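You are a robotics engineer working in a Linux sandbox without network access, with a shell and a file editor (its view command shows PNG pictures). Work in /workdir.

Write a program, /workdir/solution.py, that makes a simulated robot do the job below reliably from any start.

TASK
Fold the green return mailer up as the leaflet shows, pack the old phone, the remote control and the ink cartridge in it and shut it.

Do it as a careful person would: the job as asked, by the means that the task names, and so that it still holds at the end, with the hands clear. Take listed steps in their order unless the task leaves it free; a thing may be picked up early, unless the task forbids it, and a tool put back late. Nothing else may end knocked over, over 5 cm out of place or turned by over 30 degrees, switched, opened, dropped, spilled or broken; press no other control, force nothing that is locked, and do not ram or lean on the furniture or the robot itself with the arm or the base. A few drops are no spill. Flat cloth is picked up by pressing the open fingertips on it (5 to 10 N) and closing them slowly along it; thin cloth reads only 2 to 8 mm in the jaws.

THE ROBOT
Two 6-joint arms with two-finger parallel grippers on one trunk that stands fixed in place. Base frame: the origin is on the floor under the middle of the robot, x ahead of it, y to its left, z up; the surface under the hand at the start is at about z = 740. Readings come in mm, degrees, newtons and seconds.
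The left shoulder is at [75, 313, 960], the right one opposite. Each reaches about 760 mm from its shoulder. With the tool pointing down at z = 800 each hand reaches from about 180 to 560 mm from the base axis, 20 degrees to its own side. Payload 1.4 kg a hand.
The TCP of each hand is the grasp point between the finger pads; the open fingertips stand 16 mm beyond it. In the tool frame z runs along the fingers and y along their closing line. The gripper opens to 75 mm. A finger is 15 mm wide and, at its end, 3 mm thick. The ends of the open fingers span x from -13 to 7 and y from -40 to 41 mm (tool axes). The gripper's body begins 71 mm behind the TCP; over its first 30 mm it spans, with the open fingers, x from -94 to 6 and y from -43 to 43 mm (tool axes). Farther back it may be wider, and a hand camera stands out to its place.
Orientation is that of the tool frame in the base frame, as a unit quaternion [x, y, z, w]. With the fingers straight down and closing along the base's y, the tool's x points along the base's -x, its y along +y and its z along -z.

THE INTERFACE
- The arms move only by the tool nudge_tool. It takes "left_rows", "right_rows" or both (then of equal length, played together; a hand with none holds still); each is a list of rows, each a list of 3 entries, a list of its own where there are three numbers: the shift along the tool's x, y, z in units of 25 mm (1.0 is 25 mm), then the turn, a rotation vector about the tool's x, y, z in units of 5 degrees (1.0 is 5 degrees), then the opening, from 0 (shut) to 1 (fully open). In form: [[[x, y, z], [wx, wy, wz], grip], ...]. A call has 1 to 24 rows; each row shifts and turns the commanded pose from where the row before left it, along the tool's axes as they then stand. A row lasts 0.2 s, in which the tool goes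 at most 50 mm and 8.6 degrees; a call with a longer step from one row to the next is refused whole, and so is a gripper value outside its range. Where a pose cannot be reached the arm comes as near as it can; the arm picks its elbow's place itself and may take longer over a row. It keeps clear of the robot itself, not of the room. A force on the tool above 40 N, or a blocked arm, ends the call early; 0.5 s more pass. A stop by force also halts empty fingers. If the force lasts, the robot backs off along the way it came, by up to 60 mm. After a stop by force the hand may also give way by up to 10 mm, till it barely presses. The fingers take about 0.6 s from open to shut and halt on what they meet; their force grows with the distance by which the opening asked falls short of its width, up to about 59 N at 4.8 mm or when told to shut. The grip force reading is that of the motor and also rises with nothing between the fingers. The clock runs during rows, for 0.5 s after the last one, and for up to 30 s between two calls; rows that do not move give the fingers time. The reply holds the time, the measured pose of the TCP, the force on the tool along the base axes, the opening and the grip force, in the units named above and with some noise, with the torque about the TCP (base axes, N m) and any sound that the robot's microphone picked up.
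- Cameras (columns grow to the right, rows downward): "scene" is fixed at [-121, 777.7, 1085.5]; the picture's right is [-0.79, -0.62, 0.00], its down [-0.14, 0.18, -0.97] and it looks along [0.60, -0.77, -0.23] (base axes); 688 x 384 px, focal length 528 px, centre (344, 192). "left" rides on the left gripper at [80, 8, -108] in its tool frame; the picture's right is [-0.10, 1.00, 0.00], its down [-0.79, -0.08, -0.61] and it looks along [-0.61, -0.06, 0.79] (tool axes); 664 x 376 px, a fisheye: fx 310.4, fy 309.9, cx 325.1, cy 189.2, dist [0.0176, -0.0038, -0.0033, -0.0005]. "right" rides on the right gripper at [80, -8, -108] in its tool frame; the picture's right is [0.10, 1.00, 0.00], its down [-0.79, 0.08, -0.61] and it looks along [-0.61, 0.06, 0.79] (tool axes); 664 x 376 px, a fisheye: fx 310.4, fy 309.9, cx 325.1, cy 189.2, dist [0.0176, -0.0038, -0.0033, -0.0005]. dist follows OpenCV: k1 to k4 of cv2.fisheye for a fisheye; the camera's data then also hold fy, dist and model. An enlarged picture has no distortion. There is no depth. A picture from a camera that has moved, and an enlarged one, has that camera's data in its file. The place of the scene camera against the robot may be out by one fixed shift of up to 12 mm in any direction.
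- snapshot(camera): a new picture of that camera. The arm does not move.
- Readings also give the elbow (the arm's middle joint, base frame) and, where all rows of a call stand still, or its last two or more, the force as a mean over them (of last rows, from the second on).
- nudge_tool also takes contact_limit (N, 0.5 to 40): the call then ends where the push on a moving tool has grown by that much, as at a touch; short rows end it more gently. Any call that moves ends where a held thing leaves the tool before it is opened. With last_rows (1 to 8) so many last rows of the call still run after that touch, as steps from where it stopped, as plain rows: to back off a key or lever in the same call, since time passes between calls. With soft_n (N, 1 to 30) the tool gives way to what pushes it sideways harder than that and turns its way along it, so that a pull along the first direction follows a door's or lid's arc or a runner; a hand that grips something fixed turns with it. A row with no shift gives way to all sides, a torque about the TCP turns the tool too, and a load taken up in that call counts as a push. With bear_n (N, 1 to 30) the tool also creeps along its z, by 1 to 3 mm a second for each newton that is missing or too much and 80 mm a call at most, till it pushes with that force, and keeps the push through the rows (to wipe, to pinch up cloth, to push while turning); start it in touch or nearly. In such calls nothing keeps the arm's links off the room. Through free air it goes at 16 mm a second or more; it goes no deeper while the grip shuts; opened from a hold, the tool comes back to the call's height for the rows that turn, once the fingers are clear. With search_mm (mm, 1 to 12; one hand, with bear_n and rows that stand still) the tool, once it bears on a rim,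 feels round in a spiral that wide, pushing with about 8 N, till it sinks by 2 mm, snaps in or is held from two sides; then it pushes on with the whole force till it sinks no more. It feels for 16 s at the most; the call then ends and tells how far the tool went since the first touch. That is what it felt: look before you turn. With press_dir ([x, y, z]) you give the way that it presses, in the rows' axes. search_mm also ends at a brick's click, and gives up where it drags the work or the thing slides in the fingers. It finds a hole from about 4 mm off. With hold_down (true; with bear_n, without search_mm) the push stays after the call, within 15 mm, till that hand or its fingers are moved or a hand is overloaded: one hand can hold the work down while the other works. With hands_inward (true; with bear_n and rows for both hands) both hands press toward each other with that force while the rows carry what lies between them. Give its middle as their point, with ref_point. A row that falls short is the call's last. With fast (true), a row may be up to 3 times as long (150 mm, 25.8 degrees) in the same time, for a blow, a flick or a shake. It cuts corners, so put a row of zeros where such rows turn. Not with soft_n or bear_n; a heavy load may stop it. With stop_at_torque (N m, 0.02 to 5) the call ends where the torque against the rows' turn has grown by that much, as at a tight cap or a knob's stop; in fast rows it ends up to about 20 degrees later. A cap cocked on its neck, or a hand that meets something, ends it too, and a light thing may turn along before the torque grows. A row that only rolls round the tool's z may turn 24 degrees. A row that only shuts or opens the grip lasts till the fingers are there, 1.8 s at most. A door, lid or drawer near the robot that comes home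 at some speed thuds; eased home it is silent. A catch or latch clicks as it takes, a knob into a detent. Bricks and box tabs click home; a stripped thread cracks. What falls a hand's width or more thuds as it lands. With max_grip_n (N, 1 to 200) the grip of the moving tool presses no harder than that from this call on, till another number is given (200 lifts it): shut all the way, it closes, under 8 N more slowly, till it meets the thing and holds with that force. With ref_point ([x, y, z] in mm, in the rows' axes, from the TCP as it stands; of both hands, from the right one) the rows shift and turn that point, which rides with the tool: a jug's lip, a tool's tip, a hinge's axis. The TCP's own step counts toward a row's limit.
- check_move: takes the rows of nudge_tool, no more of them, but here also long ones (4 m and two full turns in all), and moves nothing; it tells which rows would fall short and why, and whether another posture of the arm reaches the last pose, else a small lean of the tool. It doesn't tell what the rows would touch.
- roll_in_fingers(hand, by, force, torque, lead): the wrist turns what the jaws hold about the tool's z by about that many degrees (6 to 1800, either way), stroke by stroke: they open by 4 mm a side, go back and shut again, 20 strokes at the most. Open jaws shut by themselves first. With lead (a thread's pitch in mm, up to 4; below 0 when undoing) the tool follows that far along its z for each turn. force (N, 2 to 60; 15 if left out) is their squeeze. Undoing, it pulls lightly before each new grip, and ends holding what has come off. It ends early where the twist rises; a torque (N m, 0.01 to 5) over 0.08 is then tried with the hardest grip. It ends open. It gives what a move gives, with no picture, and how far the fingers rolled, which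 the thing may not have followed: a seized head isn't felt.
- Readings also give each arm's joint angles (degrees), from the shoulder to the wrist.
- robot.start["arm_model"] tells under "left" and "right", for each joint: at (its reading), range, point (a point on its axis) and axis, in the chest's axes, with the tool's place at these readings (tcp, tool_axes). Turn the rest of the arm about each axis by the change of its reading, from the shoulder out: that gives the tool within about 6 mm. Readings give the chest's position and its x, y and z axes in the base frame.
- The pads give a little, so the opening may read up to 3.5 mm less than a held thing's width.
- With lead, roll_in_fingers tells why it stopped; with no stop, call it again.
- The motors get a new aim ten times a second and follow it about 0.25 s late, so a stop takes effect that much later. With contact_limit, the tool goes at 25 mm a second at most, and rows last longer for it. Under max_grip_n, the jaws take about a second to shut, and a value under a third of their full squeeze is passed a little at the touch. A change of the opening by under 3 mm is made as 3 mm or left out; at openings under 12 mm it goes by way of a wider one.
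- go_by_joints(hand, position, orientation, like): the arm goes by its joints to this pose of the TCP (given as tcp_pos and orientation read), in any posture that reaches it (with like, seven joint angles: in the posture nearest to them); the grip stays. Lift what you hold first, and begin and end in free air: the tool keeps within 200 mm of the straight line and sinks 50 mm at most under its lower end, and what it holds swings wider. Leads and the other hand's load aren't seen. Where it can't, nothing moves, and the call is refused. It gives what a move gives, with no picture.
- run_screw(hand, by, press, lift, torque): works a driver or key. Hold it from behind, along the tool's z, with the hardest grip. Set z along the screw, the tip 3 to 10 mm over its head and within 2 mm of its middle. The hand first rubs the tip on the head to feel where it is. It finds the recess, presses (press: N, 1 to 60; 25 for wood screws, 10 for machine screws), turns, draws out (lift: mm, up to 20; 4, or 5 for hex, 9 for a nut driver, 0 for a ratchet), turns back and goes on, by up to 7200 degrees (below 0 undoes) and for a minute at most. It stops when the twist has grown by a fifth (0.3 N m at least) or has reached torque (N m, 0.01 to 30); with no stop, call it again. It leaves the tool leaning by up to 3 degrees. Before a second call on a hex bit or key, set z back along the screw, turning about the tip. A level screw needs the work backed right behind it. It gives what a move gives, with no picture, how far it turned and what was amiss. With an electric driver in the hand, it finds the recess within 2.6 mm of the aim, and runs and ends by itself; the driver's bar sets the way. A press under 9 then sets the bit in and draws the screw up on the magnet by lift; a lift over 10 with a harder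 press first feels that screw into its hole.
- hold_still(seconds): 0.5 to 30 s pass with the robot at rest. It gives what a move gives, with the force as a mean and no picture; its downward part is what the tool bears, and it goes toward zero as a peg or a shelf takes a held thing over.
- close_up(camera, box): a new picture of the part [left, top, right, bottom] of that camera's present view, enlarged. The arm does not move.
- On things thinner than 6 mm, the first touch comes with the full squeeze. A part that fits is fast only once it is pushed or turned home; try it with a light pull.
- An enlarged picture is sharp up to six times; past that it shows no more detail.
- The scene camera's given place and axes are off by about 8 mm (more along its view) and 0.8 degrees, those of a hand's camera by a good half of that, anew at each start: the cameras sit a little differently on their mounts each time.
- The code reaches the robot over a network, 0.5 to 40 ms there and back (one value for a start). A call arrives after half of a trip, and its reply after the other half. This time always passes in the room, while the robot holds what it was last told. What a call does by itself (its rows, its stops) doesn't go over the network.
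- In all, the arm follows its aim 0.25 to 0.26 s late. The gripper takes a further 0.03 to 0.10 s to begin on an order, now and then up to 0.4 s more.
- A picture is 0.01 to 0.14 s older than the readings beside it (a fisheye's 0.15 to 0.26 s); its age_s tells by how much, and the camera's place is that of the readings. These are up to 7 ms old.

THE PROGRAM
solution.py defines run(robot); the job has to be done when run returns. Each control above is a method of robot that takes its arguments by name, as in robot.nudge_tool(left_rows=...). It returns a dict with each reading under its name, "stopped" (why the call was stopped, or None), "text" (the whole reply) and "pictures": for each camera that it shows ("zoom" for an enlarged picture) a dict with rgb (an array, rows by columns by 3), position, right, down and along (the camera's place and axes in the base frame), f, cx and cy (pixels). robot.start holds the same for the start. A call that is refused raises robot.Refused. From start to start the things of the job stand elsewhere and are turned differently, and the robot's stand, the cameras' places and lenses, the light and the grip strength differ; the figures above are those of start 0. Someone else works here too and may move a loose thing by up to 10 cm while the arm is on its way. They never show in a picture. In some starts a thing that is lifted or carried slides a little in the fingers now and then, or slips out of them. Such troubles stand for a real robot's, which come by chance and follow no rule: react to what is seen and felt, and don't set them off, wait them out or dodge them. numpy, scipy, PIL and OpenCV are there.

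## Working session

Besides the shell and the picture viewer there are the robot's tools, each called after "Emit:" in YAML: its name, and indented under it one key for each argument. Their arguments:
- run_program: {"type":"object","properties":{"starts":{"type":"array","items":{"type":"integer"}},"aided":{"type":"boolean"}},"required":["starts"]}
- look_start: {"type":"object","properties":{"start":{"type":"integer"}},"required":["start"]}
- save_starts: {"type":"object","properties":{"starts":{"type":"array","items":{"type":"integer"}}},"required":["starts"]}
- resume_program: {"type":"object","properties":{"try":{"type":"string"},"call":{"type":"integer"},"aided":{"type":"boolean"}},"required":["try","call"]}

Start 0 reads:
time_s: 0.0
left_tcp_pos: [231.6, 496.7, 1004.8]
left_orientation: [-0.004, 1.0, 0.006, -0.003]
left_ft_force: [-0.7, 0.4, 0.6]
left_torque: [0.02, -0.01, -0.07]
left_gripper_width: 75.0
left_grip_force: 0.0
left_joint angles: [-42.0, 4.2, 0.0, 94.6, 80.8, 90.7, -41.5]
left_elbow: [89.0, 326.0, 1223.0]
right_tcp_pos: [284.7, -422.9, 979.1]
right_orientation: [0.004, 1.0, -0.003, -0.01]
right_ft_force: [0.4, -0.7, 0.0]
right_torque: [0.03, 0.02, -0.04]
right_gripper_width: 75.0
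right_grip_force: 0.0
right_joint angles: [-24.2, 5.9, 0.0, 98.8, 76.2, 90.8, -23.7]
right_elbow: [103.0, -319.2, 1222.9]
chest position: [-0.0, 0.0, 959.9]
chest axes: [[1.0, 0.0, 0.0], [0.0, 1.0, 0.0], [0.0, 0.0, 1.0]]
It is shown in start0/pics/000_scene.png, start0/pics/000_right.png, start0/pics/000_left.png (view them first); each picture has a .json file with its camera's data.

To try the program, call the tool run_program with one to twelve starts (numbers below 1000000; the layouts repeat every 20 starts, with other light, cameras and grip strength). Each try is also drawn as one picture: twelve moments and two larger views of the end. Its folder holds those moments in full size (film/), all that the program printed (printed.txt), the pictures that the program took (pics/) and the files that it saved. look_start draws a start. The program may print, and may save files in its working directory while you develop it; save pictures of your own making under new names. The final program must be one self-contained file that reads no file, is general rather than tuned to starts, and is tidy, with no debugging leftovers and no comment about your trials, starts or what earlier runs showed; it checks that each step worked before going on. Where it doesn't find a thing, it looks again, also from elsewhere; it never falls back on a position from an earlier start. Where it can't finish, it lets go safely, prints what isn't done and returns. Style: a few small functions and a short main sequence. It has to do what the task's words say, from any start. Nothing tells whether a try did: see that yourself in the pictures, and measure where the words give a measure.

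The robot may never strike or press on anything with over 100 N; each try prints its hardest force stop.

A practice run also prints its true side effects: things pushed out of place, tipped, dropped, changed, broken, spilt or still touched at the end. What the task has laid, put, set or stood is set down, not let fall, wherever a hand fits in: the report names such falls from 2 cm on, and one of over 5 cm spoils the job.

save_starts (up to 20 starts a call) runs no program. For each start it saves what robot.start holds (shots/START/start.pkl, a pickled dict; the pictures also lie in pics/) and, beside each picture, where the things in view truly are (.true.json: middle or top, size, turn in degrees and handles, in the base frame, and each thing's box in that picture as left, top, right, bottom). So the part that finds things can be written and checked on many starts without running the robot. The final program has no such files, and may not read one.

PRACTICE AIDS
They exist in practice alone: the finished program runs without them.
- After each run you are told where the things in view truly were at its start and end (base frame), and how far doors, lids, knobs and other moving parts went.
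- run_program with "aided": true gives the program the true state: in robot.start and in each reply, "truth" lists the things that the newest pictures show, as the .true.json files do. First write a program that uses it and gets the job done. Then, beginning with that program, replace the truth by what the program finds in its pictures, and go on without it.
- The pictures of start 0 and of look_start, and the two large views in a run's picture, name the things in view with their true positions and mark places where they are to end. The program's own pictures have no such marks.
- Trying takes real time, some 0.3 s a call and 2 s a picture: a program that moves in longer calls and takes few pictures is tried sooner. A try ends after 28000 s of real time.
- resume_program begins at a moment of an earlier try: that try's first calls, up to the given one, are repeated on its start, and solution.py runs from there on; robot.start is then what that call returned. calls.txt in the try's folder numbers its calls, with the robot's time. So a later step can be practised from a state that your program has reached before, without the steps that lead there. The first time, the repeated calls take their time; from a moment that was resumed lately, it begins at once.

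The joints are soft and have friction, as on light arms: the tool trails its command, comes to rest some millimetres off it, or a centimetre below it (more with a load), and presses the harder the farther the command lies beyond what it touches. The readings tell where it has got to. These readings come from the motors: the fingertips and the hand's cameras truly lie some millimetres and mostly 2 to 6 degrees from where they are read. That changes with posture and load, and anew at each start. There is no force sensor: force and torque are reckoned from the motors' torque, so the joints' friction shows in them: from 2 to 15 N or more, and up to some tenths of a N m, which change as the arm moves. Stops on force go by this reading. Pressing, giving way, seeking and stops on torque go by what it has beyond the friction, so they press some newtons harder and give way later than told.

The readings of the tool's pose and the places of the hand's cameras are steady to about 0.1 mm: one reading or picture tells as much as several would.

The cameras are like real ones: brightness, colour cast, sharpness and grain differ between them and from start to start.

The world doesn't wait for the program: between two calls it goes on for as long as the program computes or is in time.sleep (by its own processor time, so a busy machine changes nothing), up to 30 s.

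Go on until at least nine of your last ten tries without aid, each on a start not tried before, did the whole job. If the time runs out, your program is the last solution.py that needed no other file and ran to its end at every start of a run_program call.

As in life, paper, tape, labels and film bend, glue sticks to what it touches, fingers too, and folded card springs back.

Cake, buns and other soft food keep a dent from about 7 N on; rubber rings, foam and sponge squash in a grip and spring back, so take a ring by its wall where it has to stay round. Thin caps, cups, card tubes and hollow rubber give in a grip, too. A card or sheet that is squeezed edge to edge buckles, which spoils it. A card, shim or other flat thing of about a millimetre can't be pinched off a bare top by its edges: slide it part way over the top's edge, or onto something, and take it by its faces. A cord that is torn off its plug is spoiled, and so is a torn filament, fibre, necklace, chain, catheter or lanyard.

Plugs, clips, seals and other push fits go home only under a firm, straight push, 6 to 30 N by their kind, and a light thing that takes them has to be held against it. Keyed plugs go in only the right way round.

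```bash
cd /workdir; ls -laR . | head -50; cat start0/pics/*.json; nproc; free -g; python3 -V
```

```text
.:
total 16
drwxr-xr-x  4 agent agent 4096 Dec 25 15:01 .
drwxr-xr-x 22 root  root  4096 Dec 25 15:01 ..
drwxr-xr-x  2 agent agent 4096 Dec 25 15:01 pics
drwxr-xr-x  3 agent agent 4096 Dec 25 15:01 start0

./pics:
total 8
drwxr-xr-x 2 agent agent 4096 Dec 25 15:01 .
drwxr-xr-x 4 agent agent 4096 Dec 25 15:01 ..

./start0:
total 12
drwxr-xr-x 3 agent agent 4096 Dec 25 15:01 .
drwxr-xr-x 4 agent agent 4096 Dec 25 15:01 ..
drwxr-xr-x 2 agent agent 4096 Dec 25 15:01 pics

./start0/pics:
total 1036
drwxr-xr-x 2 agent agent   4096 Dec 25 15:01 .
drwxr-xr-x 3 agent agent   4096 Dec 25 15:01 ..
-rw-r--r-- 1 agent agent    273 Jan  1  1970 000_left.json
-rw-r--r-- 1 agent agent 361130 Jan  1  1970 000_left.png
-rw-r--r-- 1 agent agent    272 Jan  1  1970 000_right.json
-rw-r--r-- 1 agent agent 318815 Jan  1  1970 000_right.png
-rw-r--r-- 1 agent agent    195 Jan  1  1970 000_scene.json
-rw-r--r-- 1 agent agent 354167 Jan  1  1970 000_scene.png
{"position": [151.8, 502.4, 1112.3], "right": [0.089, 0.996, 0.0114], "down": [0.7909, -0.0776, 0.6071], "along": [0.6055, -0.0449, -0.7945], "f": 310.4, "cx": 325.1, "cy": 189.2, "fy": 309.9, "dist": [0.0176, -0.0038, -0.0033, -0.0005], "model": "fisheye", "age_s": 0.206}{"position": [206.4, -430.4, 1088.5], "right": [-0.0887, 0.9961, -0.0047], "down": [0.8, 0.0741, 0.5955], "along": [0.5934, 0.049, -0.8033], "f": 310.4, "cx": 325.1, "cy": 189.2, "fy": 309.9, "dist": [0.0176, -0.0038, -0.0033, -0.0005], "model": "fisheye", "age_s": 0.169}{"position": [-121.0, 777.7, 1085.5], "right": [-0.7884, -0.6152, 0.0], "down": [-0.142, 0.182, -0.973], "along": [0.5986, -0.7671, -0.2308], "f": 527.5, "cx": 344.0, "cy": 192.0, "age_s": 0.044}2
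               total        used        free      shared  buff/cache   available
Mem:               3           0           3           0           0           3
Swap:              0           0           0
Python 3.13.15
```

View /workdir/start0/pics/000_scene.png

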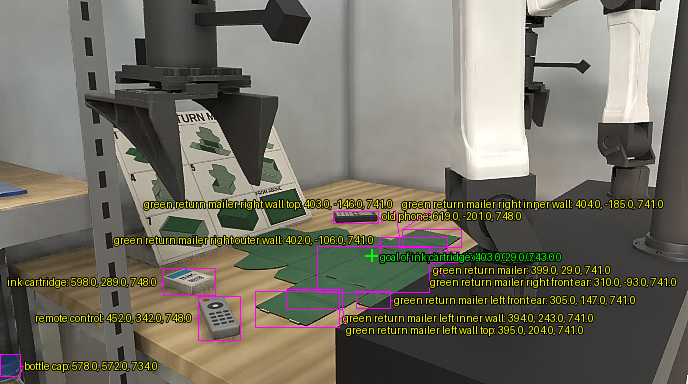

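View /workdir/start0/pics/000_right.png

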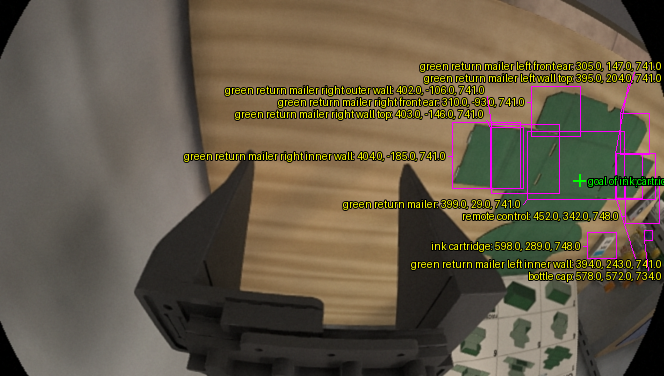

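View /workdir/start0/pics/000_left.png

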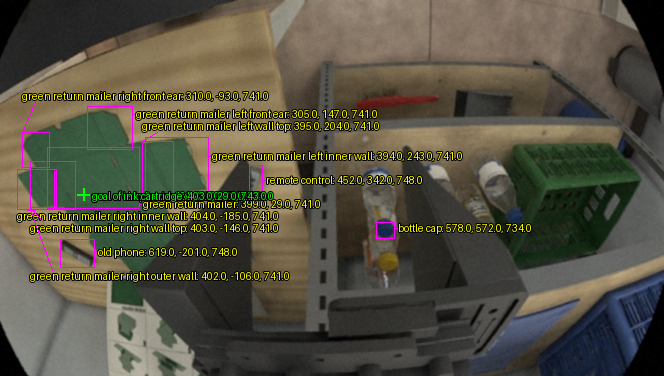

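Emit:
save_starts:
  starts: [0,1,2,3,4,5,6,7,8,9,10,11,12,13,14,15,16,17,18,19]

```text
shots/0: start.pkl, pics/000_scene.true.json, pics/000_right.true.json, pics/000_left.true.json
shots/1: start.pkl, pics/000_scene.true.json, pics/000_right.true.json, pics/000_left.true.json
shots/2: start.pkl, pics/000_scene.true.json, pics/000_right.true.json, pics/000_left.true.json
shots/3: start.pkl, pics/000_scene.true.json, pics/000_right.true.json, pics/000_left.true.json
shots/4: start.pkl, pics/000_scene.true.json, pics/000_right.true.json, pics/000_left.true.json
shots/5: start.pkl, pics/000_scene.true.json, pics/000_right.true.json, pics/000_left.true.json
shots/6: start.pkl, pics/000_scene.true.json, pics/000_right.true.json, pics/000_left.true.json
shots/7: start.pkl, pics/000_scene.true.json, pics/000_right.true.json, pics/000_left.true.json
shots/8: start.pkl, pics/000_scene.true.json, pics/000_right.true.json, pics/000_left.true.json
shots/9: start.pkl, pics/000_scene.true.json, pics/000_right.true.json, pics/000_left.true.json
shots/10: start.pkl, pics/000_scene.true.json, pics/000_right.true.json, pics/000_left.true.json
shots/11: start.pkl, pics/000_scene.true.json, pics/000_right.true.json, pics/000_left.true.json
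shots/12: start.pkl, pics/000_scene.true.json, pics/000_right.true.json, pics/000_left.true.json
shots/13: start.pkl, pics/000_scene.true.json, pics/000_right.true.json, pics/000_left.true.json
shots/14: start.pkl, pics/000_scene.true.json, pics/000_right.true.json, pics/000_left.true.json
shots/15: start.pkl, pics/000_scene.true.json, pics/000_right.true.json, pics/000_left.true.json
shots/16: start.pkl, pics/000_scene.true.json, pics/000_right.true.json, pics/000_left.true.json
shots/17: start.pkl, pics/000_scene.true.json, pics/000_right.true.json, pics/000_left.true.json
shots/18: start.pkl, pics/000_scene.true.json, pics/000_right.true.json, pics/000_left.true.json
shots/19: start.pkl, pics/000_scene.true.json, pics/000_right.true.json, pics/000_left.true.json
```

```bash
cd /workdir; ls -R shots/0; cat shots/0/pics/000_scene.true.json; python3 -c "
import pickle
d=pickle.load(open('shots/0/start.pkl','rb'))
for k,v in d.items():
    if k=='pictures':
        print(k,{a:list(b.keys()) for a,b in v.items()})
    else: print(k,v)
"; pip list 2>/dev/null
```

```text
shots/0:
pics
start.pkl

shots/0/pics:
000_left.json
000_left.png
000_left.true.json
000_right.json
000_right.png
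000_right.true.json
000_scene.json
000_scene.png
000_scene.true.json
{"time_s": 0.0, "things": [{"name": "green return mailer", "centre": [399.0, 29.0, 741.0], "size": [196.0, 113.0, 3.0], "yaw": -89.0, "tilt": 0, "foot_top_z": [740.0, 743.0], "box": [317, 246, 429, 292]}, {"name": "old phone", "centre": [619.0, -201.0, 748.0], "size": [44.0, 102.0, 16.0], "yaw": 136.0, "tilt": 0, "foot_top_z": [740.0, 756.0], "box": [333, 211, 378, 223]}, {"name": "green return mailer inside", "top": [403.0, 29.0, 743.0], "size": [152.0, 86.0], "yaw": -89.0}, {"name": "remote control", "centre": [452.0, 342.0, 748.0], "size": [38.0, 110.0, 16.0], "yaw": -117.0, "tilt": 0, "foot_top_z": [740.0, 756.0], "box": [198, 296, 240, 340]}, {"name": "ink cartridge", "centre": [598.0, 289.0, 748.0], "size": [48.0, 77.0, 16.0], "yaw": -86.0, "tilt": 0, "foot_top_z": [740.0, 756.0], "box": [163, 268, 215, 295]}, {"name": "green return mailer right inner wall", "centre": [404.0, -185.0, 741.0], "handles": [[404.0, -213.0, 741.0]], "moves": "turns", "axis": [-1.0, -0.02, 0.0], "pivot": [403.0, -149.0, 741.0], "now": 0.0, "shut_open": [90.0, 0.0], "box": [402, 229, 461, 247]}, {"name": "green return mailer right wall top", "centre": [403.0, -146.0, 741.0], "moves": "turns", "axis": [-1.0, -0.02, 0.0], "pivot": [403.0, -142.0, 741.0], "now": 0.0, "shut_open": [90.0, 0.0], "box": [399, 237, 447, 247]}, {"name": "green return mailer left inner wall", "centre": [394.0, 243.0, 741.0], "handles": [[394.0, 271.0, 741.0]], "moves": "turns", "axis": [1.0, 0.02, 0.0], "pivot": [395.0, 207.0, 741.0], "now": 0.0, "shut_open": [90.0, 0.0], "box": [255, 291, 339, 327]}, {"name": "green return mailer right front ear", "centre": [310.0, -93.0, 741.0], "handles": [[314.0, -112.0, 741.0]], "moves": "turns", "axis": [-1.0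, -0.02, 0.0], "pivot": [307.0, -68.0, 741.0], "now": -0.0, "shut_open": [90.0, 0.0], "box": [430, 251, 459, 262]}, {"name": "green return mailer right outer wall", "centre": [402.0, -106.0, 741.0], "moves": "turns", "axis": [-1.0, -0.02, 0.0], "pivot": [401.0, -69.0, 741.0], "now": -0.0, "shut_open": [90.0, 0.0], "box": [380, 237, 447, 258]}, {"name": "green return mailer left wall top", "centre": [395.0, 204.0, 741.0], "moves": "turns", "axis": [1.0, 0.02, 0.0], "pivot": [395.0, 200.0, 741.0], "now": 0.0, "shut_open": [90.0, 0.0], "box": [286, 289, 342, 309]}, {"name": "bottle cap", "centre": [578.0, 572.0, 734.0], "size": [32.0, 32.0, 13.0], "yaw": -94.0, "tilt": 0, "foot_top_z": [727.0, 740.0], "box": [0, 354, 20, 376]}, {"name": "green return mailer left front ear", "centre": [305.0, 147.0, 741.0], "handles": [[308.0, 166.0, 741.0]], "moves": "turns", "axis": [1.0, 0.02, 0.0], "pivot": [303.0, 122.0, 741.0], "now": -0.0, "shut_open": [90.0, 0.0], "box": [356, 291, 390, 308]}]}stopped None
text time_s: 0.0
left_tcp_pos: [231.6, 496.7, 1004.8]
left_orientation: [-0.004, 1.0, 0.006, -0.003]
left_ft_force: [-0.7, 0.4, 0.6]
left_torque: [0.02, -0.01, -0.07]
left_gripper_width: 75.0
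left_grip_force: 0.0
left_joint angles: [-42.0, 4.2, 0.0, 94.6, 80.8, 90.7, -41.5]
left_elbow: [89.0, 326.0, 1223.0]
right_tcp_pos: [284.7, -422.9, 979.1]
right_orientation: [0.004, 1.0, -0.003, -0.01]
right_ft_force: [0.4, -0.7, 0.0]
right_torque: [0.03, 0.02, -0.04]
right_gripper_width: 75.0
right_grip_force: 0.0
right_joint angles: [-24.2, 5.9, 0.0, 98.8, 76.2, 90.8, -23.7]
right_elbow: [103.0, -319.2, 1222.9]
chest position: [-0.0, 0.0, 959.9]
chest axes: [[1.0, 0.0, 0.0], [0.0, 1.0, 0.0], [0.0, 0.0, 1.0]]
time_s 0.0
left_tcp_pos [231.6, 496.7, 1004.8]
left_orientation [-0.004, 1.0, 0.006, -0.003]
left_ft_force [-0.7, 0.4, 0.6]
left_torque [0.02, -0.01, -0.07]
left_gripper_width 75.0
left_grip_force 0.0
left_joint angles [-42.0, 4.2, 0.0, 94.6, 80.8, 90.7, -41.5]
left_elbow [89.0, 326.0, 1223.0]
right_tcp_pos [284.7, -422.9, 979.1]
right_orientation [0.004, 1.0, -0.003, -0.01]
right_ft_force [0.4, -0.7, 0.0]
right_torque [0.03, 0.02, -0.04]
right_gripper_width 75.0
right_grip_force 0.0
right_joint angles [-24.2, 5.9, 0.0, 98.8, 76.2, 90.8, -23.7]
right_elbow [103.0, -319.2, 1222.9]
chest position [-0.0, 0.0, 959.9]
chest axes [[1.0, 0.0, 0.0], [0.0, 1.0, 0.0], [0.0, 0.0, 1.0]]
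pictures {'scene': ['position', 'right', 'down', 'along', 'f', 'cx', 'cy', 'age_s', 'rgb'], 'right': ['position', 'right', 'down', 'along', 'f', 'cx', 'cy', 'fy', 'dist', 'model', 'age_s', 'rgb'], 'left': ['position', 'right', 'down', 'along', 'f', 'cx', 'cy', 'fy', 'dist', 'model', 'age_s', 'rgb']}
arm_model {'left': {'at': [-42.03, 4.22, 0.0, 94.64, 80.84, 90.73, -41.54], 'range': [[-148.0, 173.0], [-88.0, 118.0], [0.0, 0.0], [2.0, 175.0], [-88.0, 88.0], [2.0, 178.0], [-118.0, 118.0]], 'point': [[60.0, 300.0, -40.9], [74.9, 313.4, 0.0], [74.9, 313.4, 0.0], [89.3, 326.4, 263.3], [276.0, 494.7, 284.8], [305.6, 521.4, 211.0], [276.1, 495.4, 175.5]], 'axis': [[0.0, 0.0, -1.0], [-0.6695, 0.7428, 0.0], [0.0, 0.0, 0.0], [-0.6695, 0.7428, 0.0], [-0.6695, 0.7428, 0.0], [0.7428, 0.6695, 0.0052], [0.0046, -0.0129, 0.9999]], 'slides': [False, False, False, False, False, False, False], 'tcp': [231.5, 496.7, 44.7], 'tool_axes': [[-1.0, -0.0086, 0.0045], [-0.0086, 0.9999, 0.0129], [-0.0046, 0.0129, -0.9999]]}, 'right': {'at': [-24.25, 5.93, 0.0, 98.76, 76.22, 90.76, -23.73], 'range': [[-148.0, 173.0], [-88.0, 118.0], [0.0, 0.0], [2.0, 175.0], [-88.0, 88.0], [2.0, 178.0], [-118.0, 118.0]], 'point': [[60.0, -300.0, -40.9], [78.2, -308.2, 0.0], [78.2, -308.2, 0.0], [103.1, -319.4, 262.6], [333.1, -423.0, 258.5], [368.0, -438.7, 183.8], [331.3, -422.7, 149.2]], 'axis': [[0.0, 0.0, 1.0], [0.4107, 0.9118, 0.0], [0.0, 0.0, 0.0], [0.4107, 0.9118, 0.0], [0.4107, 0.9118, 0.0], [-0.9117, 0.4106, 0.016], [-0.02, -0.0056, -0.9998]], 'slides': [False, False, False, False, False, False, False], 'tcp': [284.7, -423.0, 19.1], 'tool_axes': [[-0.9998, 0.009, 0.02], [0.0088, 0.9999, -0.0058], [-0.02, -0.0056, -0.9998]]}}
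```

```bash
cd /workdir; python3 -c "
import json,glob,pickle
for s in range(20):
    T={}
    for f in glob.glob(f'shots/{s}/pics/*.true.json'):
        for t in json.load(open(f))['things']: T[t['name']]=t
    d=pickle.load(open(f'shots/{s}/start.pkl','rb'))
    print('---',s,d['left_tcp_pos'],d['right_tcp_pos'],d['chest position'],d['pictures']['scene']['position'])
    for n,t in T.items():
        if 'pivot' in t and s>0: continue
        print('  ',n,{k:v for k,v in t.items() if k not in('name','box','tilt','moves')})
"; python3 -c "
import numpy,scipy,cv2,PIL;print(numpy.__version__,scipy.__version__,cv2.__version__,PIL.__version__)"; python3 -c "import matplotlib"; python3 -c "import mujoco"
```

```text
--- 0 [231.6, 496.7, 1004.8] [284.7, -422.9, 979.1] [-0.0, 0.0, 959.9] [-121.   777.7 1085.5]
   green return mailer {'centre': [399.0, 29.0, 741.0], 'size': [196.0, 113.0, 3.0], 'yaw': -89.0, 'foot_top_z': [740.0, 743.0]}
   old phone {'centre': [619.0, -201.0, 748.0], 'size': [44.0, 102.0, 16.0], 'yaw': 136.0, 'foot_top_z': [740.0, 756.0]}
   green return mailer inside {'top': [403.0, 29.0, 743.0], 'size': [152.0, 86.0], 'yaw': -89.0}
   remote control {'centre': [452.0, 342.0, 748.0], 'size': [38.0, 110.0, 16.0], 'yaw': -117.0, 'foot_top_z': [740.0, 756.0]}
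   ink cartridge {'centre': [598.0, 289.0, 748.0], 'size': [48.0, 77.0, 16.0], 'yaw': -86.0, 'foot_top_z': [740.0, 756.0]}
   green return mailer right inner wall {'centre': [404.0, -185.0, 741.0], 'handles': [[404.0, -213.0, 741.0]], 'axis': [-1.0, -0.02, 0.0], 'pivot': [403.0, -149.0, 741.0], 'now': 0.0, 'shut_open': [90.0, 0.0]}
   green return mailer right wall top {'centre': [403.0, -146.0, 741.0], 'axis': [-1.0, -0.02, 0.0], 'pivot': [403.0, -142.0, 741.0], 'now': 0.0, 'shut_open': [90.0, 0.0]}
   green return mailer left inner wall {'centre': [394.0, 243.0, 741.0], 'handles': [[394.0, 271.0, 741.0]], 'axis': [1.0, 0.02, 0.0], 'pivot': [395.0, 207.0, 741.0], 'now': 0.0, 'shut_open': [90.0, 0.0]}
   green return mailer right front ear {'centre': [310.0, -93.0, 741.0], 'handles': [[314.0, -112.0, 741.0]], 'axis': [-1.0, -0.02, 0.0], 'pivot': [307.0, -68.0, 741.0], 'now': -0.0, 'shut_open': [90.0, 0.0]}
   green return mailer right outer wall {'centre': [402.0, -106.0, 741.0], 'axis': [-1.0, -0.02, 0.0], 'pivot': [401.0, -69.0, 741.0], 'now': -0.0, 'shut_open': [90.0, 0.0]}
   green return mailer left wall top {'centre': [395.0, 204.0, 741.0], 'axis': [1.0, 0.02, 0.0], 'pivot': [395.0, 200.0, 741.0], 'now': 0.0, 'shut_open': [90.0, 0.0]}
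   bottle cap {'centre': [578.0, 572.0, 734.0], 'size': [32.0, 32.0, 13.0], 'yaw': -94.0, 'foot_top_z': [727.0, 740.0]}
   green return mailer left front ear {'centre': [305.0, 147.0, 741.0], 'handles': [[308.0, 166.0, 741.0]], 'axis': [1.0, 0.02, 0.0], 'pivot': [303.0, 122.0, 741.0], 'now': -0.0, 'shut_open': [90.0, 0.0]}
--- 1 [286.1, 170.4, 1014.6] [264.7, -53.1, 950.8] [-0.0, 0.1, 959.8] [  59.5  767.7 1149.7]
   green return mailer {'centre': [392.0, 81.0, 741.0], 'size': [196.0, 113.0, 3.0], 'yaw': -103.0, 'foot_top_z': [740.0, 743.0]}
   old phone {'centre': [602.0, -239.0, 748.0], 'size': [44.0, 102.0, 16.0], 'yaw': -180.0, 'foot_top_z': [740.0, 756.0]}
   green return mailer inside {'top': [396.0, 80.0, 743.0], 'size': [152.0, 86.0], 'yaw': -103.0}
   remote control {'centre': [671.0, 296.0, 748.0], 'size': [38.0, 110.0, 16.0], 'yaw': -8.0, 'foot_top_z': [740.0, 756.0]}
   ink cartridge {'centre': [573.0, 279.0, 748.0], 'size': [48.0, 77.0, 16.0], 'yaw': -143.0, 'foot_top_z': [740.0, 756.0]}
--- 2 [295.7, 153.3, 1021.2] [318.2, -98.8, 951.0] [-0.0, -0.1, 960.1] [ 133.   709.3 1203.8]
   green return mailer {'centre': [355.0, -13.0, 741.0], 'size': [196.0, 113.0, 3.0], 'yaw': -114.0, 'foot_top_z': [740.0, 743.0]}
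   old phone {'centre': [601.0, -368.0, 748.0], 'size': [44.0, 102.0, 16.0], 'yaw': -53.0, 'foot_top_z': [740.0, 756.0]}
   green return mailer inside {'top': [359.0, -15.0, 743.0], 'size': [152.0, 86.0], 'yaw': -114.0}
   remote control {'centre': [576.0, 179.0, 748.0], 'size': [38.0, 110.0, 16.0], 'yaw': -107.0, 'foot_top_z': [740.0, 756.0]}
   ink cartridge {'centre': [332.0, 256.0, 748.0], 'size': [48.0, 77.0, 16.0], 'yaw': 120.0, 'foot_top_z': [740.0, 756.0]}
--- 3 [323.8, 529.2, 957.5] [312.9, -108.2, 972.5] [0.0, 0.1, 960.1] [ 246.2   55.1 1859.9]
   green return mailer {'centre': [330.0, 10.0, 741.0], 'size': [196.0, 113.0, 3.0], 'yaw': -81.0, 'foot_top_z': [740.0, 743.0]}
   old phone {'centre': [653.0, -357.0, 748.0], 'size': [44.0, 102.0, 16.0], 'yaw': -98.0, 'foot_top_z': [740.0, 756.0]}
   green return mailer inside {'top': [334.0, 10.0, 743.0], 'size': [152.0, 86.0], 'yaw': -81.0}
   remote control {'centre': [652.0, 151.0, 748.0], 'size': [38.0, 110.0, 16.0], 'yaw': -155.0, 'foot_top_z': [740.0, 756.0]}
   ink cartridge {'centre': [517.0, 244.0, 748.0], 'size': [48.0, 77.0, 16.0], 'yaw': 69.0, 'foot_top_z': [740.0, 756.0]}
   bottle cap {'centre': [578.0, 472.0, 734.0], 'size': [32.0, 32.0, 13.0], 'yaw': -94.0, 'foot_top_z': [727.0, 740.0]}
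--- 4 [290.9, 411.6, 981.3] [316.5, -238.0, 1003.6] [-0.1, -0.1, 960.1] [ 274.9  173.8 1770. ]
   green return mailer {'centre': [380.0, -180.0, 741.0], 'size': [196.0, 113.0, 3.0], 'yaw': -65.0, 'foot_top_z': [740.0, 743.0]}
   old phone {'centre': [570.0, -357.0, 748.0], 'size': [44.0, 102.0, 16.0], 'yaw': -164.0, 'foot_top_z': [740.0, 756.0]}
   green return mailer inside {'top': [384.0, -178.0, 743.0], 'size': [152.0, 86.0], 'yaw': -65.0}
   remote control {'centre': [659.0, 109.0, 748.0], 'size': [38.0, 110.0, 16.0], 'yaw': -158.0, 'foot_top_z': [740.0, 756.0]}
   ink cartridge {'centre': [497.0, 125.0, 748.0], 'size': [48.0, 77.0, 16.0], 'yaw': -62.0, 'foot_top_z': [740.0, 756.0]}
--- 5 [233.5, 494.2, 996.3] [314.9, -104.1, 951.5] [0.0, 0.1, 960.0] [ 122.5  906.8 1155.2]
   green return mailer {'centre': [303.0, 58.0, 741.0], 'size': [196.0, 113.0, 3.0], 'yaw': -92.0, 'foot_top_z': [740.0, 743.0]}
   old phone {'centre': [527.0, -242.0, 748.0], 'size': [44.0, 102.0, 16.0], 'yaw': -64.0, 'foot_top_z': [740.0, 756.0]}
   green return mailer inside {'top': [307.0, 57.0, 743.0], 'size': [152.0, 86.0], 'yaw': -92.0}
   remote control {'centre': [517.0, 308.0, 748.0], 'size': [38.0, 110.0, 16.0], 'yaw': -3.0, 'foot_top_z': [740.0, 756.0]}
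   ink cartridge {'centre': [599.0, 212.0, 748.0], 'size': [48.0, 77.0, 16.0], 'yaw': -90.0, 'foot_top_z': [740.0, 756.0]}
--- 6 [295.7, 153.7, 1006.9] [324.9, -75.0, 952.8] [0.1, 0.1, 959.8] [ 296.2  -56.2 1778.8]
   green return mailer {'centre': [313.0, 6.0, 741.0], 'size': [196.0, 113.0, 3.0], 'yaw': -61.0, 'foot_top_z': [740.0, 743.0]}
   old phone {'centre': [629.0, -238.0, 748.0], 'size': [44.0, 102.0, 16.0], 'yaw': 159.0, 'foot_top_z': [740.0, 756.0]}
   green return mailer inside {'top': [317.0, 8.0, 743.0], 'size': [152.0, 86.0], 'yaw': -61.0}
   remote control {'centre': [650.0, 249.0, 748.0], 'size': [38.0, 110.0, 16.0], 'yaw': -158.0, 'foot_top_z': [740.0, 756.0]}
   ink cartridge {'centre': [526.0, 288.0, 748.0], 'size': [48.0, 77.0, 16.0], 'yaw': -43.0, 'foot_top_z': [740.0, 756.0]}
--- 7 [345.5, 262.5, 991.6] [256.7, -91.0, 1013.8] [0.1, 0.2, 960.0] [ 145.5  847.7 1075.9]
   green return mailer {'centre': [264.0, 58.0, 741.0], 'size': [196.0, 113.0, 3.0], 'yaw': -95.0, 'foot_top_z': [740.0, 743.0]}
   old phone {'centre': [537.0, -281.0, 748.0], 'size': [44.0, 102.0, 16.0], 'yaw': 79.0, 'foot_top_z': [740.0, 756.0]}
   green return mailer inside {'top': [268.0, 57.0, 743.0], 'size': [152.0, 86.0], 'yaw': -95.0}
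   remote control {'centre': [474.0, 246.0, 748.0], 'size': [38.0, 110.0, 16.0], 'yaw': -80.0, 'foot_top_z': [740.0, 756.0]}
   ink cartridge {'centre': [591.0, 260.0, 748.0], 'size': [48.0, 77.0, 16.0], 'yaw': -15.0, 'foot_top_z': [740.0, 756.0]}
--- 8 [342.7, 500.7, 949.6] [341.7, -199.8, 950.8] [-0.1, -0.0, 960.0] [-163.3 1079.3 1413.1]
   green return mailer {'centre': [300.0, -52.0, 741.0], 'size': [196.0, 113.0, 3.0], 'yaw': -96.0, 'foot_top_z': [740.0, 743.0]}
   old phone {'centre': [430.0, -414.0, 748.0], 'size': [44.0, 102.0, 16.0], 'yaw': -105.0, 'foot_top_z': [740.0, 756.0]}
   green return mailer inside {'top': [304.0, -53.0, 743.0], 'size': [152.0, 86.0], 'yaw': -96.0}
   remote control {'centre': [564.0, 163.0, 748.0], 'size': [38.0, 110.0, 16.0], 'yaw': -142.0, 'foot_top_z': [740.0, 756.0]}
   ink cartridge {'centre': [450.0, 211.0, 748.0], 'size': [48.0, 77.0, 16.0], 'yaw': -149.0, 'foot_top_z': [740.0, 756.0]}
   bottle cap {'centre': [528.0, 422.0, 734.0], 'size': [32.0, 32.0, 13.0], 'yaw': -94.0, 'foot_top_z': [727.0, 740.0]}
--- 9 [301.1, 255.0, 1002.6] [322.9, -82.9, 952.9] [-0.2, -0.1, 960.0] [ 125.8  809.3 1247.9]
   green return mailer {'centre': [310.0, 79.0, 741.0], 'size': [196.0, 113.0, 3.0], 'yaw': -105.0, 'foot_top_z': [740.0, 743.0]}
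   old phone {'centre': [497.0, -174.0, 748.0], 'size': [44.0, 102.0, 16.0], 'yaw': 57.0, 'foot_top_z': [740.0, 756.0]}
   green return mailer inside {'top': [314.0, 78.0, 743.0], 'size': [152.0, 86.0], 'yaw': -105.0}
   remote control {'centre': [530.0, 267.0, 748.0], 'size': [38.0, 110.0, 16.0], 'yaw': -145.0, 'foot_top_z': [740.0, 756.0]}
   ink cartridge {'centre': [656.0, 276.0, 748.0], 'size': [48.0, 77.0, 16.0], 'yaw': -36.0, 'foot_top_z': [740.0, 756.0]}
--- 10 [295.6, 151.9, 979.7] [258.3, -84.2, 989.5] [-0.2, -0.1, 960.0] [  51.   797.  1041.8]
   green return mailer {'centre': [329.0, -31.0, 741.0], 'size': [196.0, 113.0, 3.0], 'yaw': -107.0, 'foot_top_z': [740.0, 743.0]}
   old phone {'centre': [501.0, -300.0, 748.0], 'size': [44.0, 102.0, 16.0], 'yaw': 172.0, 'foot_top_z': [740.0, 756.0]}
   green return mailer inside {'top': [332.0, -32.0, 743.0], 'size': [152.0, 86.0], 'yaw': -107.0}
   remote control {'centre': [564.0, 98.0, 748.0], 'size': [38.0, 110.0, 16.0], 'yaw': 65.0, 'foot_top_z': [740.0, 756.0]}
   ink cartridge {'centre': [600.0, 306.0, 748.0], 'size': [48.0, 77.0, 16.0], 'yaw': -106.0, 'foot_top_z': [740.0, 756.0]}
--- 11 [260.9, 461.3, 980.7] [305.1, -130.4, 951.0] [-0.1, -0.2, 959.9] [-103.7  695.2 1240.6]
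   green return mailer {'centre': [383.0, -56.0, 741.0], 'size': [196.0, 113.0, 3.0], 'yaw': -125.0, 'foot_top_z': [740.0, 743.0]}
   old phone {'centre': [651.0, -279.0, 748.0], 'size': [44.0, 102.0, 16.0], 'yaw': -20.0, 'foot_top_z': [740.0, 756.0]}
   green return mailer inside {'top': [386.0, -58.0, 743.0], 'size': [152.0, 86.0], 'yaw': -125.0}
   remote control {'centre': [487.0, 238.0, 748.0], 'size': [38.0, 110.0, 16.0], 'yaw': -98.0, 'foot_top_z': [740.0, 756.0]}
   ink cartridge {'centre': [611.0, 208.0, 748.0], 'size': [48.0, 77.0, 16.0], 'yaw': -76.0, 'foot_top_z': [740.0, 756.0]}
--- 12 [331.6, 218.3, 976.7] [304.8, -131.3, 988.1] [-0.0, 0.3, 959.8] [ 189.1 -172.5 1745.9]
   green return mailer {'centre': [249.0, 7.0, 741.0], 'size': [196.0, 113.0, 3.0], 'yaw': -91.0, 'foot_top_z': [740.0, 743.0]}
   old phone {'centre': [491.0, -282.0, 748.0], 'size': [44.0, 102.0, 16.0], 'yaw': 36.0, 'foot_top_z': [740.0, 756.0]}
   green return mailer inside {'top': [253.0, 7.0, 743.0], 'size': [152.0, 86.0], 'yaw': -91.0}
   remote control {'centre': [571.0, 182.0, 748.0], 'size': [38.0, 110.0, 16.0], 'yaw': -111.0, 'foot_top_z': [740.0, 756.0]}
   ink cartridge {'centre': [495.0, 278.0, 748.0], 'size': [48.0, 77.0, 16.0], 'yaw': 58.0, 'foot_top_z': [740.0, 756.0]}
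--- 13 [326.9, 525.2, 951.5] [317.3, -103.7, 950.8] [-0.2, 0.0, 960.1] [ 292.1  972.1 1057.4]
   green return mailer {'centre': [357.0, -55.0, 741.0], 'size': [196.0, 113.0, 3.0], 'yaw': -72.0, 'foot_top_z': [740.0, 743.0]}
   old phone {'centre': [597.0, -285.0, 748.0], 'size': [44.0, 102.0, 16.0], 'yaw': -162.0, 'foot_top_z': [740.0, 756.0]}
   green return mailer inside {'top': [361.0, -54.0, 743.0], 'size': [152.0, 86.0], 'yaw': -72.0}
   remote control {'centre': [613.0, 179.0, 748.0], 'size': [38.0, 110.0, 16.0], 'yaw': 102.0, 'foot_top_z': [740.0, 756.0]}
   ink cartridge {'centre': [744.0, 264.0, 748.0], 'size': [48.0, 77.0, 16.0], 'yaw': 149.0, 'foot_top_z': [740.0, 756.0]}
--- 14 [315.7, 103.5, 987.1] [301.8, -145.9, 1014.2] [-0.2, -0.1, 960.0] [ 133.  1072.4 1184.3]
   green return mailer {'centre': [347.0, -88.0, 741.0], 'size': [196.0, 113.0, 3.0], 'yaw': -109.0, 'foot_top_z': [740.0, 743.0]}
   old phone {'centre': [657.0, -249.0, 748.0], 'size': [44.0, 102.0, 16.0], 'yaw': -16.0, 'foot_top_z': [740.0, 756.0]}
   green return mailer inside {'top': [351.0, -89.0, 743.0], 'size': [152.0, 86.0], 'yaw': -109.0}
   remote control {'centre': [639.0, 39.0, 748.0], 'size': [38.0, 110.0, 16.0], 'yaw': 158.0, 'foot_top_z': [740.0, 756.0]}
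   ink cartridge {'centre': [544.0, 209.0, 748.0], 'size': [48.0, 77.0, 16.0], 'yaw': 110.0, 'foot_top_z': [740.0, 756.0]}
--- 15 [266.4, 456.8, 980.6] [313.8, -107.9, 988.8] [-0.1, -0.0, 960.0] [-561.  1873.6 1334.5]
   green return mailer {'centre': [414.0, -30.0, 741.0], 'size': [196.0, 113.0, 3.0], 'yaw': -116.0, 'foot_top_z': [740.0, 743.0]}
   old phone {'centre': [620.0, -393.0, 748.0], 'size': [44.0, 102.0, 16.0], 'yaw': -48.0, 'foot_top_z': [740.0, 756.0]}
   green return mailer inside {'top': [418.0, -32.0, 743.0], 'size': [152.0, 86.0], 'yaw': -116.0}
   remote control {'centre': [630.0, 152.0, 748.0], 'size': [38.0, 110.0, 16.0], 'yaw': 88.0, 'foot_top_z': [740.0, 756.0]}
   ink cartridge {'centre': [626.0, 258.0, 748.0], 'size': [48.0, 77.0, 16.0], 'yaw': 100.0, 'foot_top_z': [740.0, 756.0]}
--- 16 [374.2, 449.6, 944.2] [300.1, -257.1, 949.4] [0.1, 0.1, 960.0] [ -60.1  759.5 1065. ]
   green return mailer {'centre': [374.0, -157.0, 741.0], 'size': [196.0, 113.0, 3.0], 'yaw': -74.0, 'foot_top_z': [740.0, 743.0]}
   old phone {'centre': [514.0, -398.0, 748.0], 'size': [44.0, 102.0, 16.0], 'yaw': 128.0, 'foot_top_z': [740.0, 756.0]}
   green return mailer inside {'top': [378.0, -155.0, 743.0], 'size': [152.0, 86.0], 'yaw': -74.0}
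   remote control {'centre': [582.0, 76.0, 748.0], 'size': [38.0, 110.0, 16.0], 'yaw': 66.0, 'foot_top_z': [740.0, 756.0]}
   ink cartridge {'centre': [478.0, 102.0, 748.0], 'size': [48.0, 77.0, 16.0], 'yaw': -3.0, 'foot_top_z': [740.0, 756.0]}
   bottle cap {'centre': [578.0, 372.0, 734.0], 'size': [32.0, 32.0, 13.0], 'yaw': -94.0, 'foot_top_z': [727.0, 740.0]}
--- 17 [322.3, 230.8, 972.2] [323.9, -79.2, 952.0] [0.1, -0.2, 959.9] [ -22.   725.3 1085.7]
   green return mailer {'centre': [305.0, 78.0, 741.0], 'size': [196.0, 113.0, 3.0], 'yaw': -102.0, 'foot_top_z': [740.0, 743.0]}
   old phone {'centre': [526.0, -250.0, 748.0], 'size': [44.0, 102.0, 16.0], 'yaw': 83.0, 'foot_top_z': [740.0, 756.0]}
   green return mailer inside {'top': [309.0, 77.0, 743.0], 'size': [152.0, 86.0], 'yaw': -102.0}
   remote control {'centre': [490.0, 285.0, 748.0], 'size': [38.0, 110.0, 16.0], 'yaw': 169.0, 'foot_top_z': [740.0, 756.0]}
   ink cartridge {'centre': [583.0, 250.0, 748.0], 'size': [48.0, 77.0, 16.0], 'yaw': 71.0, 'foot_top_z': [740.0, 756.0]}
--- 18 [332.0, 213.9, 991.6] [322.7, -84.9, 951.0] [0.1, -0.0, 960.1] [   2.7  711.7 1215.4]
   green return mailer {'centre': [267.0, 46.0, 741.0], 'size': [196.0, 113.0, 3.0], 'yaw': -107.0, 'foot_top_z': [740.0, 743.0]}
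   old phone {'centre': [564.0, -188.0, 748.0], 'size': [44.0, 102.0, 16.0], 'yaw': 130.0, 'foot_top_z': [740.0, 756.0]}
   green return mailer inside {'top': [271.0, 45.0, 743.0], 'size': [152.0, 86.0], 'yaw': -107.0}
   remote control {'centre': [485.0, 232.0, 748.0], 'size': [38.0, 110.0, 16.0], 'yaw': 145.0, 'foot_top_z': [740.0, 756.0]}
   ink cartridge {'centre': [597.0, 147.0, 748.0], 'size': [48.0, 77.0, 16.0], 'yaw': -93.0, 'foot_top_z': [740.0, 756.0]}
--- 19 [296.9, 260.7, 1024.7] [267.1, -59.7, 981.4] [-0.1, -0.1, 959.9] [  76.8  847.1 1182.6]
   green return mailer {'centre': [309.0, 106.0, 741.0], 'size': [196.0, 113.0, 3.0], 'yaw': -114.0, 'foot_top_z': [740.0, 743.0]}
   old phone {'centre': [610.0, -220.0, 748.0], 'size': [44.0, 102.0, 16.0], 'yaw': 175.0, 'foot_top_z': [740.0, 756.0]}
   green return mailer inside {'top': [312.0, 105.0, 743.0], 'size': [152.0, 86.0], 'yaw': -114.0}
   remote control {'centre': [559.0, 303.0, 748.0], 'size': [38.0, 110.0, 16.0], 'yaw': -148.0, 'foot_top_z': [740.0, 756.0]}
   ink cartridge {'centre': [720.0, 293.0, 748.0], 'size': [48.0, 77.0, 16.0], 'yaw': 167.0, 'foot_top_z': [740.0, 756.0]}
2.3.5 1.16.1 4.12.0 12.3.0Traceback (most recent call last):
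  File "<string>", line 1, in <module>
    import matplotlib
ModuleNotFoundError: No module named 'matplotlib'
```

```bash
cd /workdir; mkdir -p v; python3 -c "
from PIL import Image
for k in range(2):
    W=Image.new('RGB',(688*3,384*4))
    for i in range(10):
        s=k*10+i
        W.paste(Image.open(f'shots/{s}/pics/000_scene.png'),((i%3)*688,(i//3)*384))
    W.save(f'v/scenes{k}.png')
"
```

```text
(no output)
```

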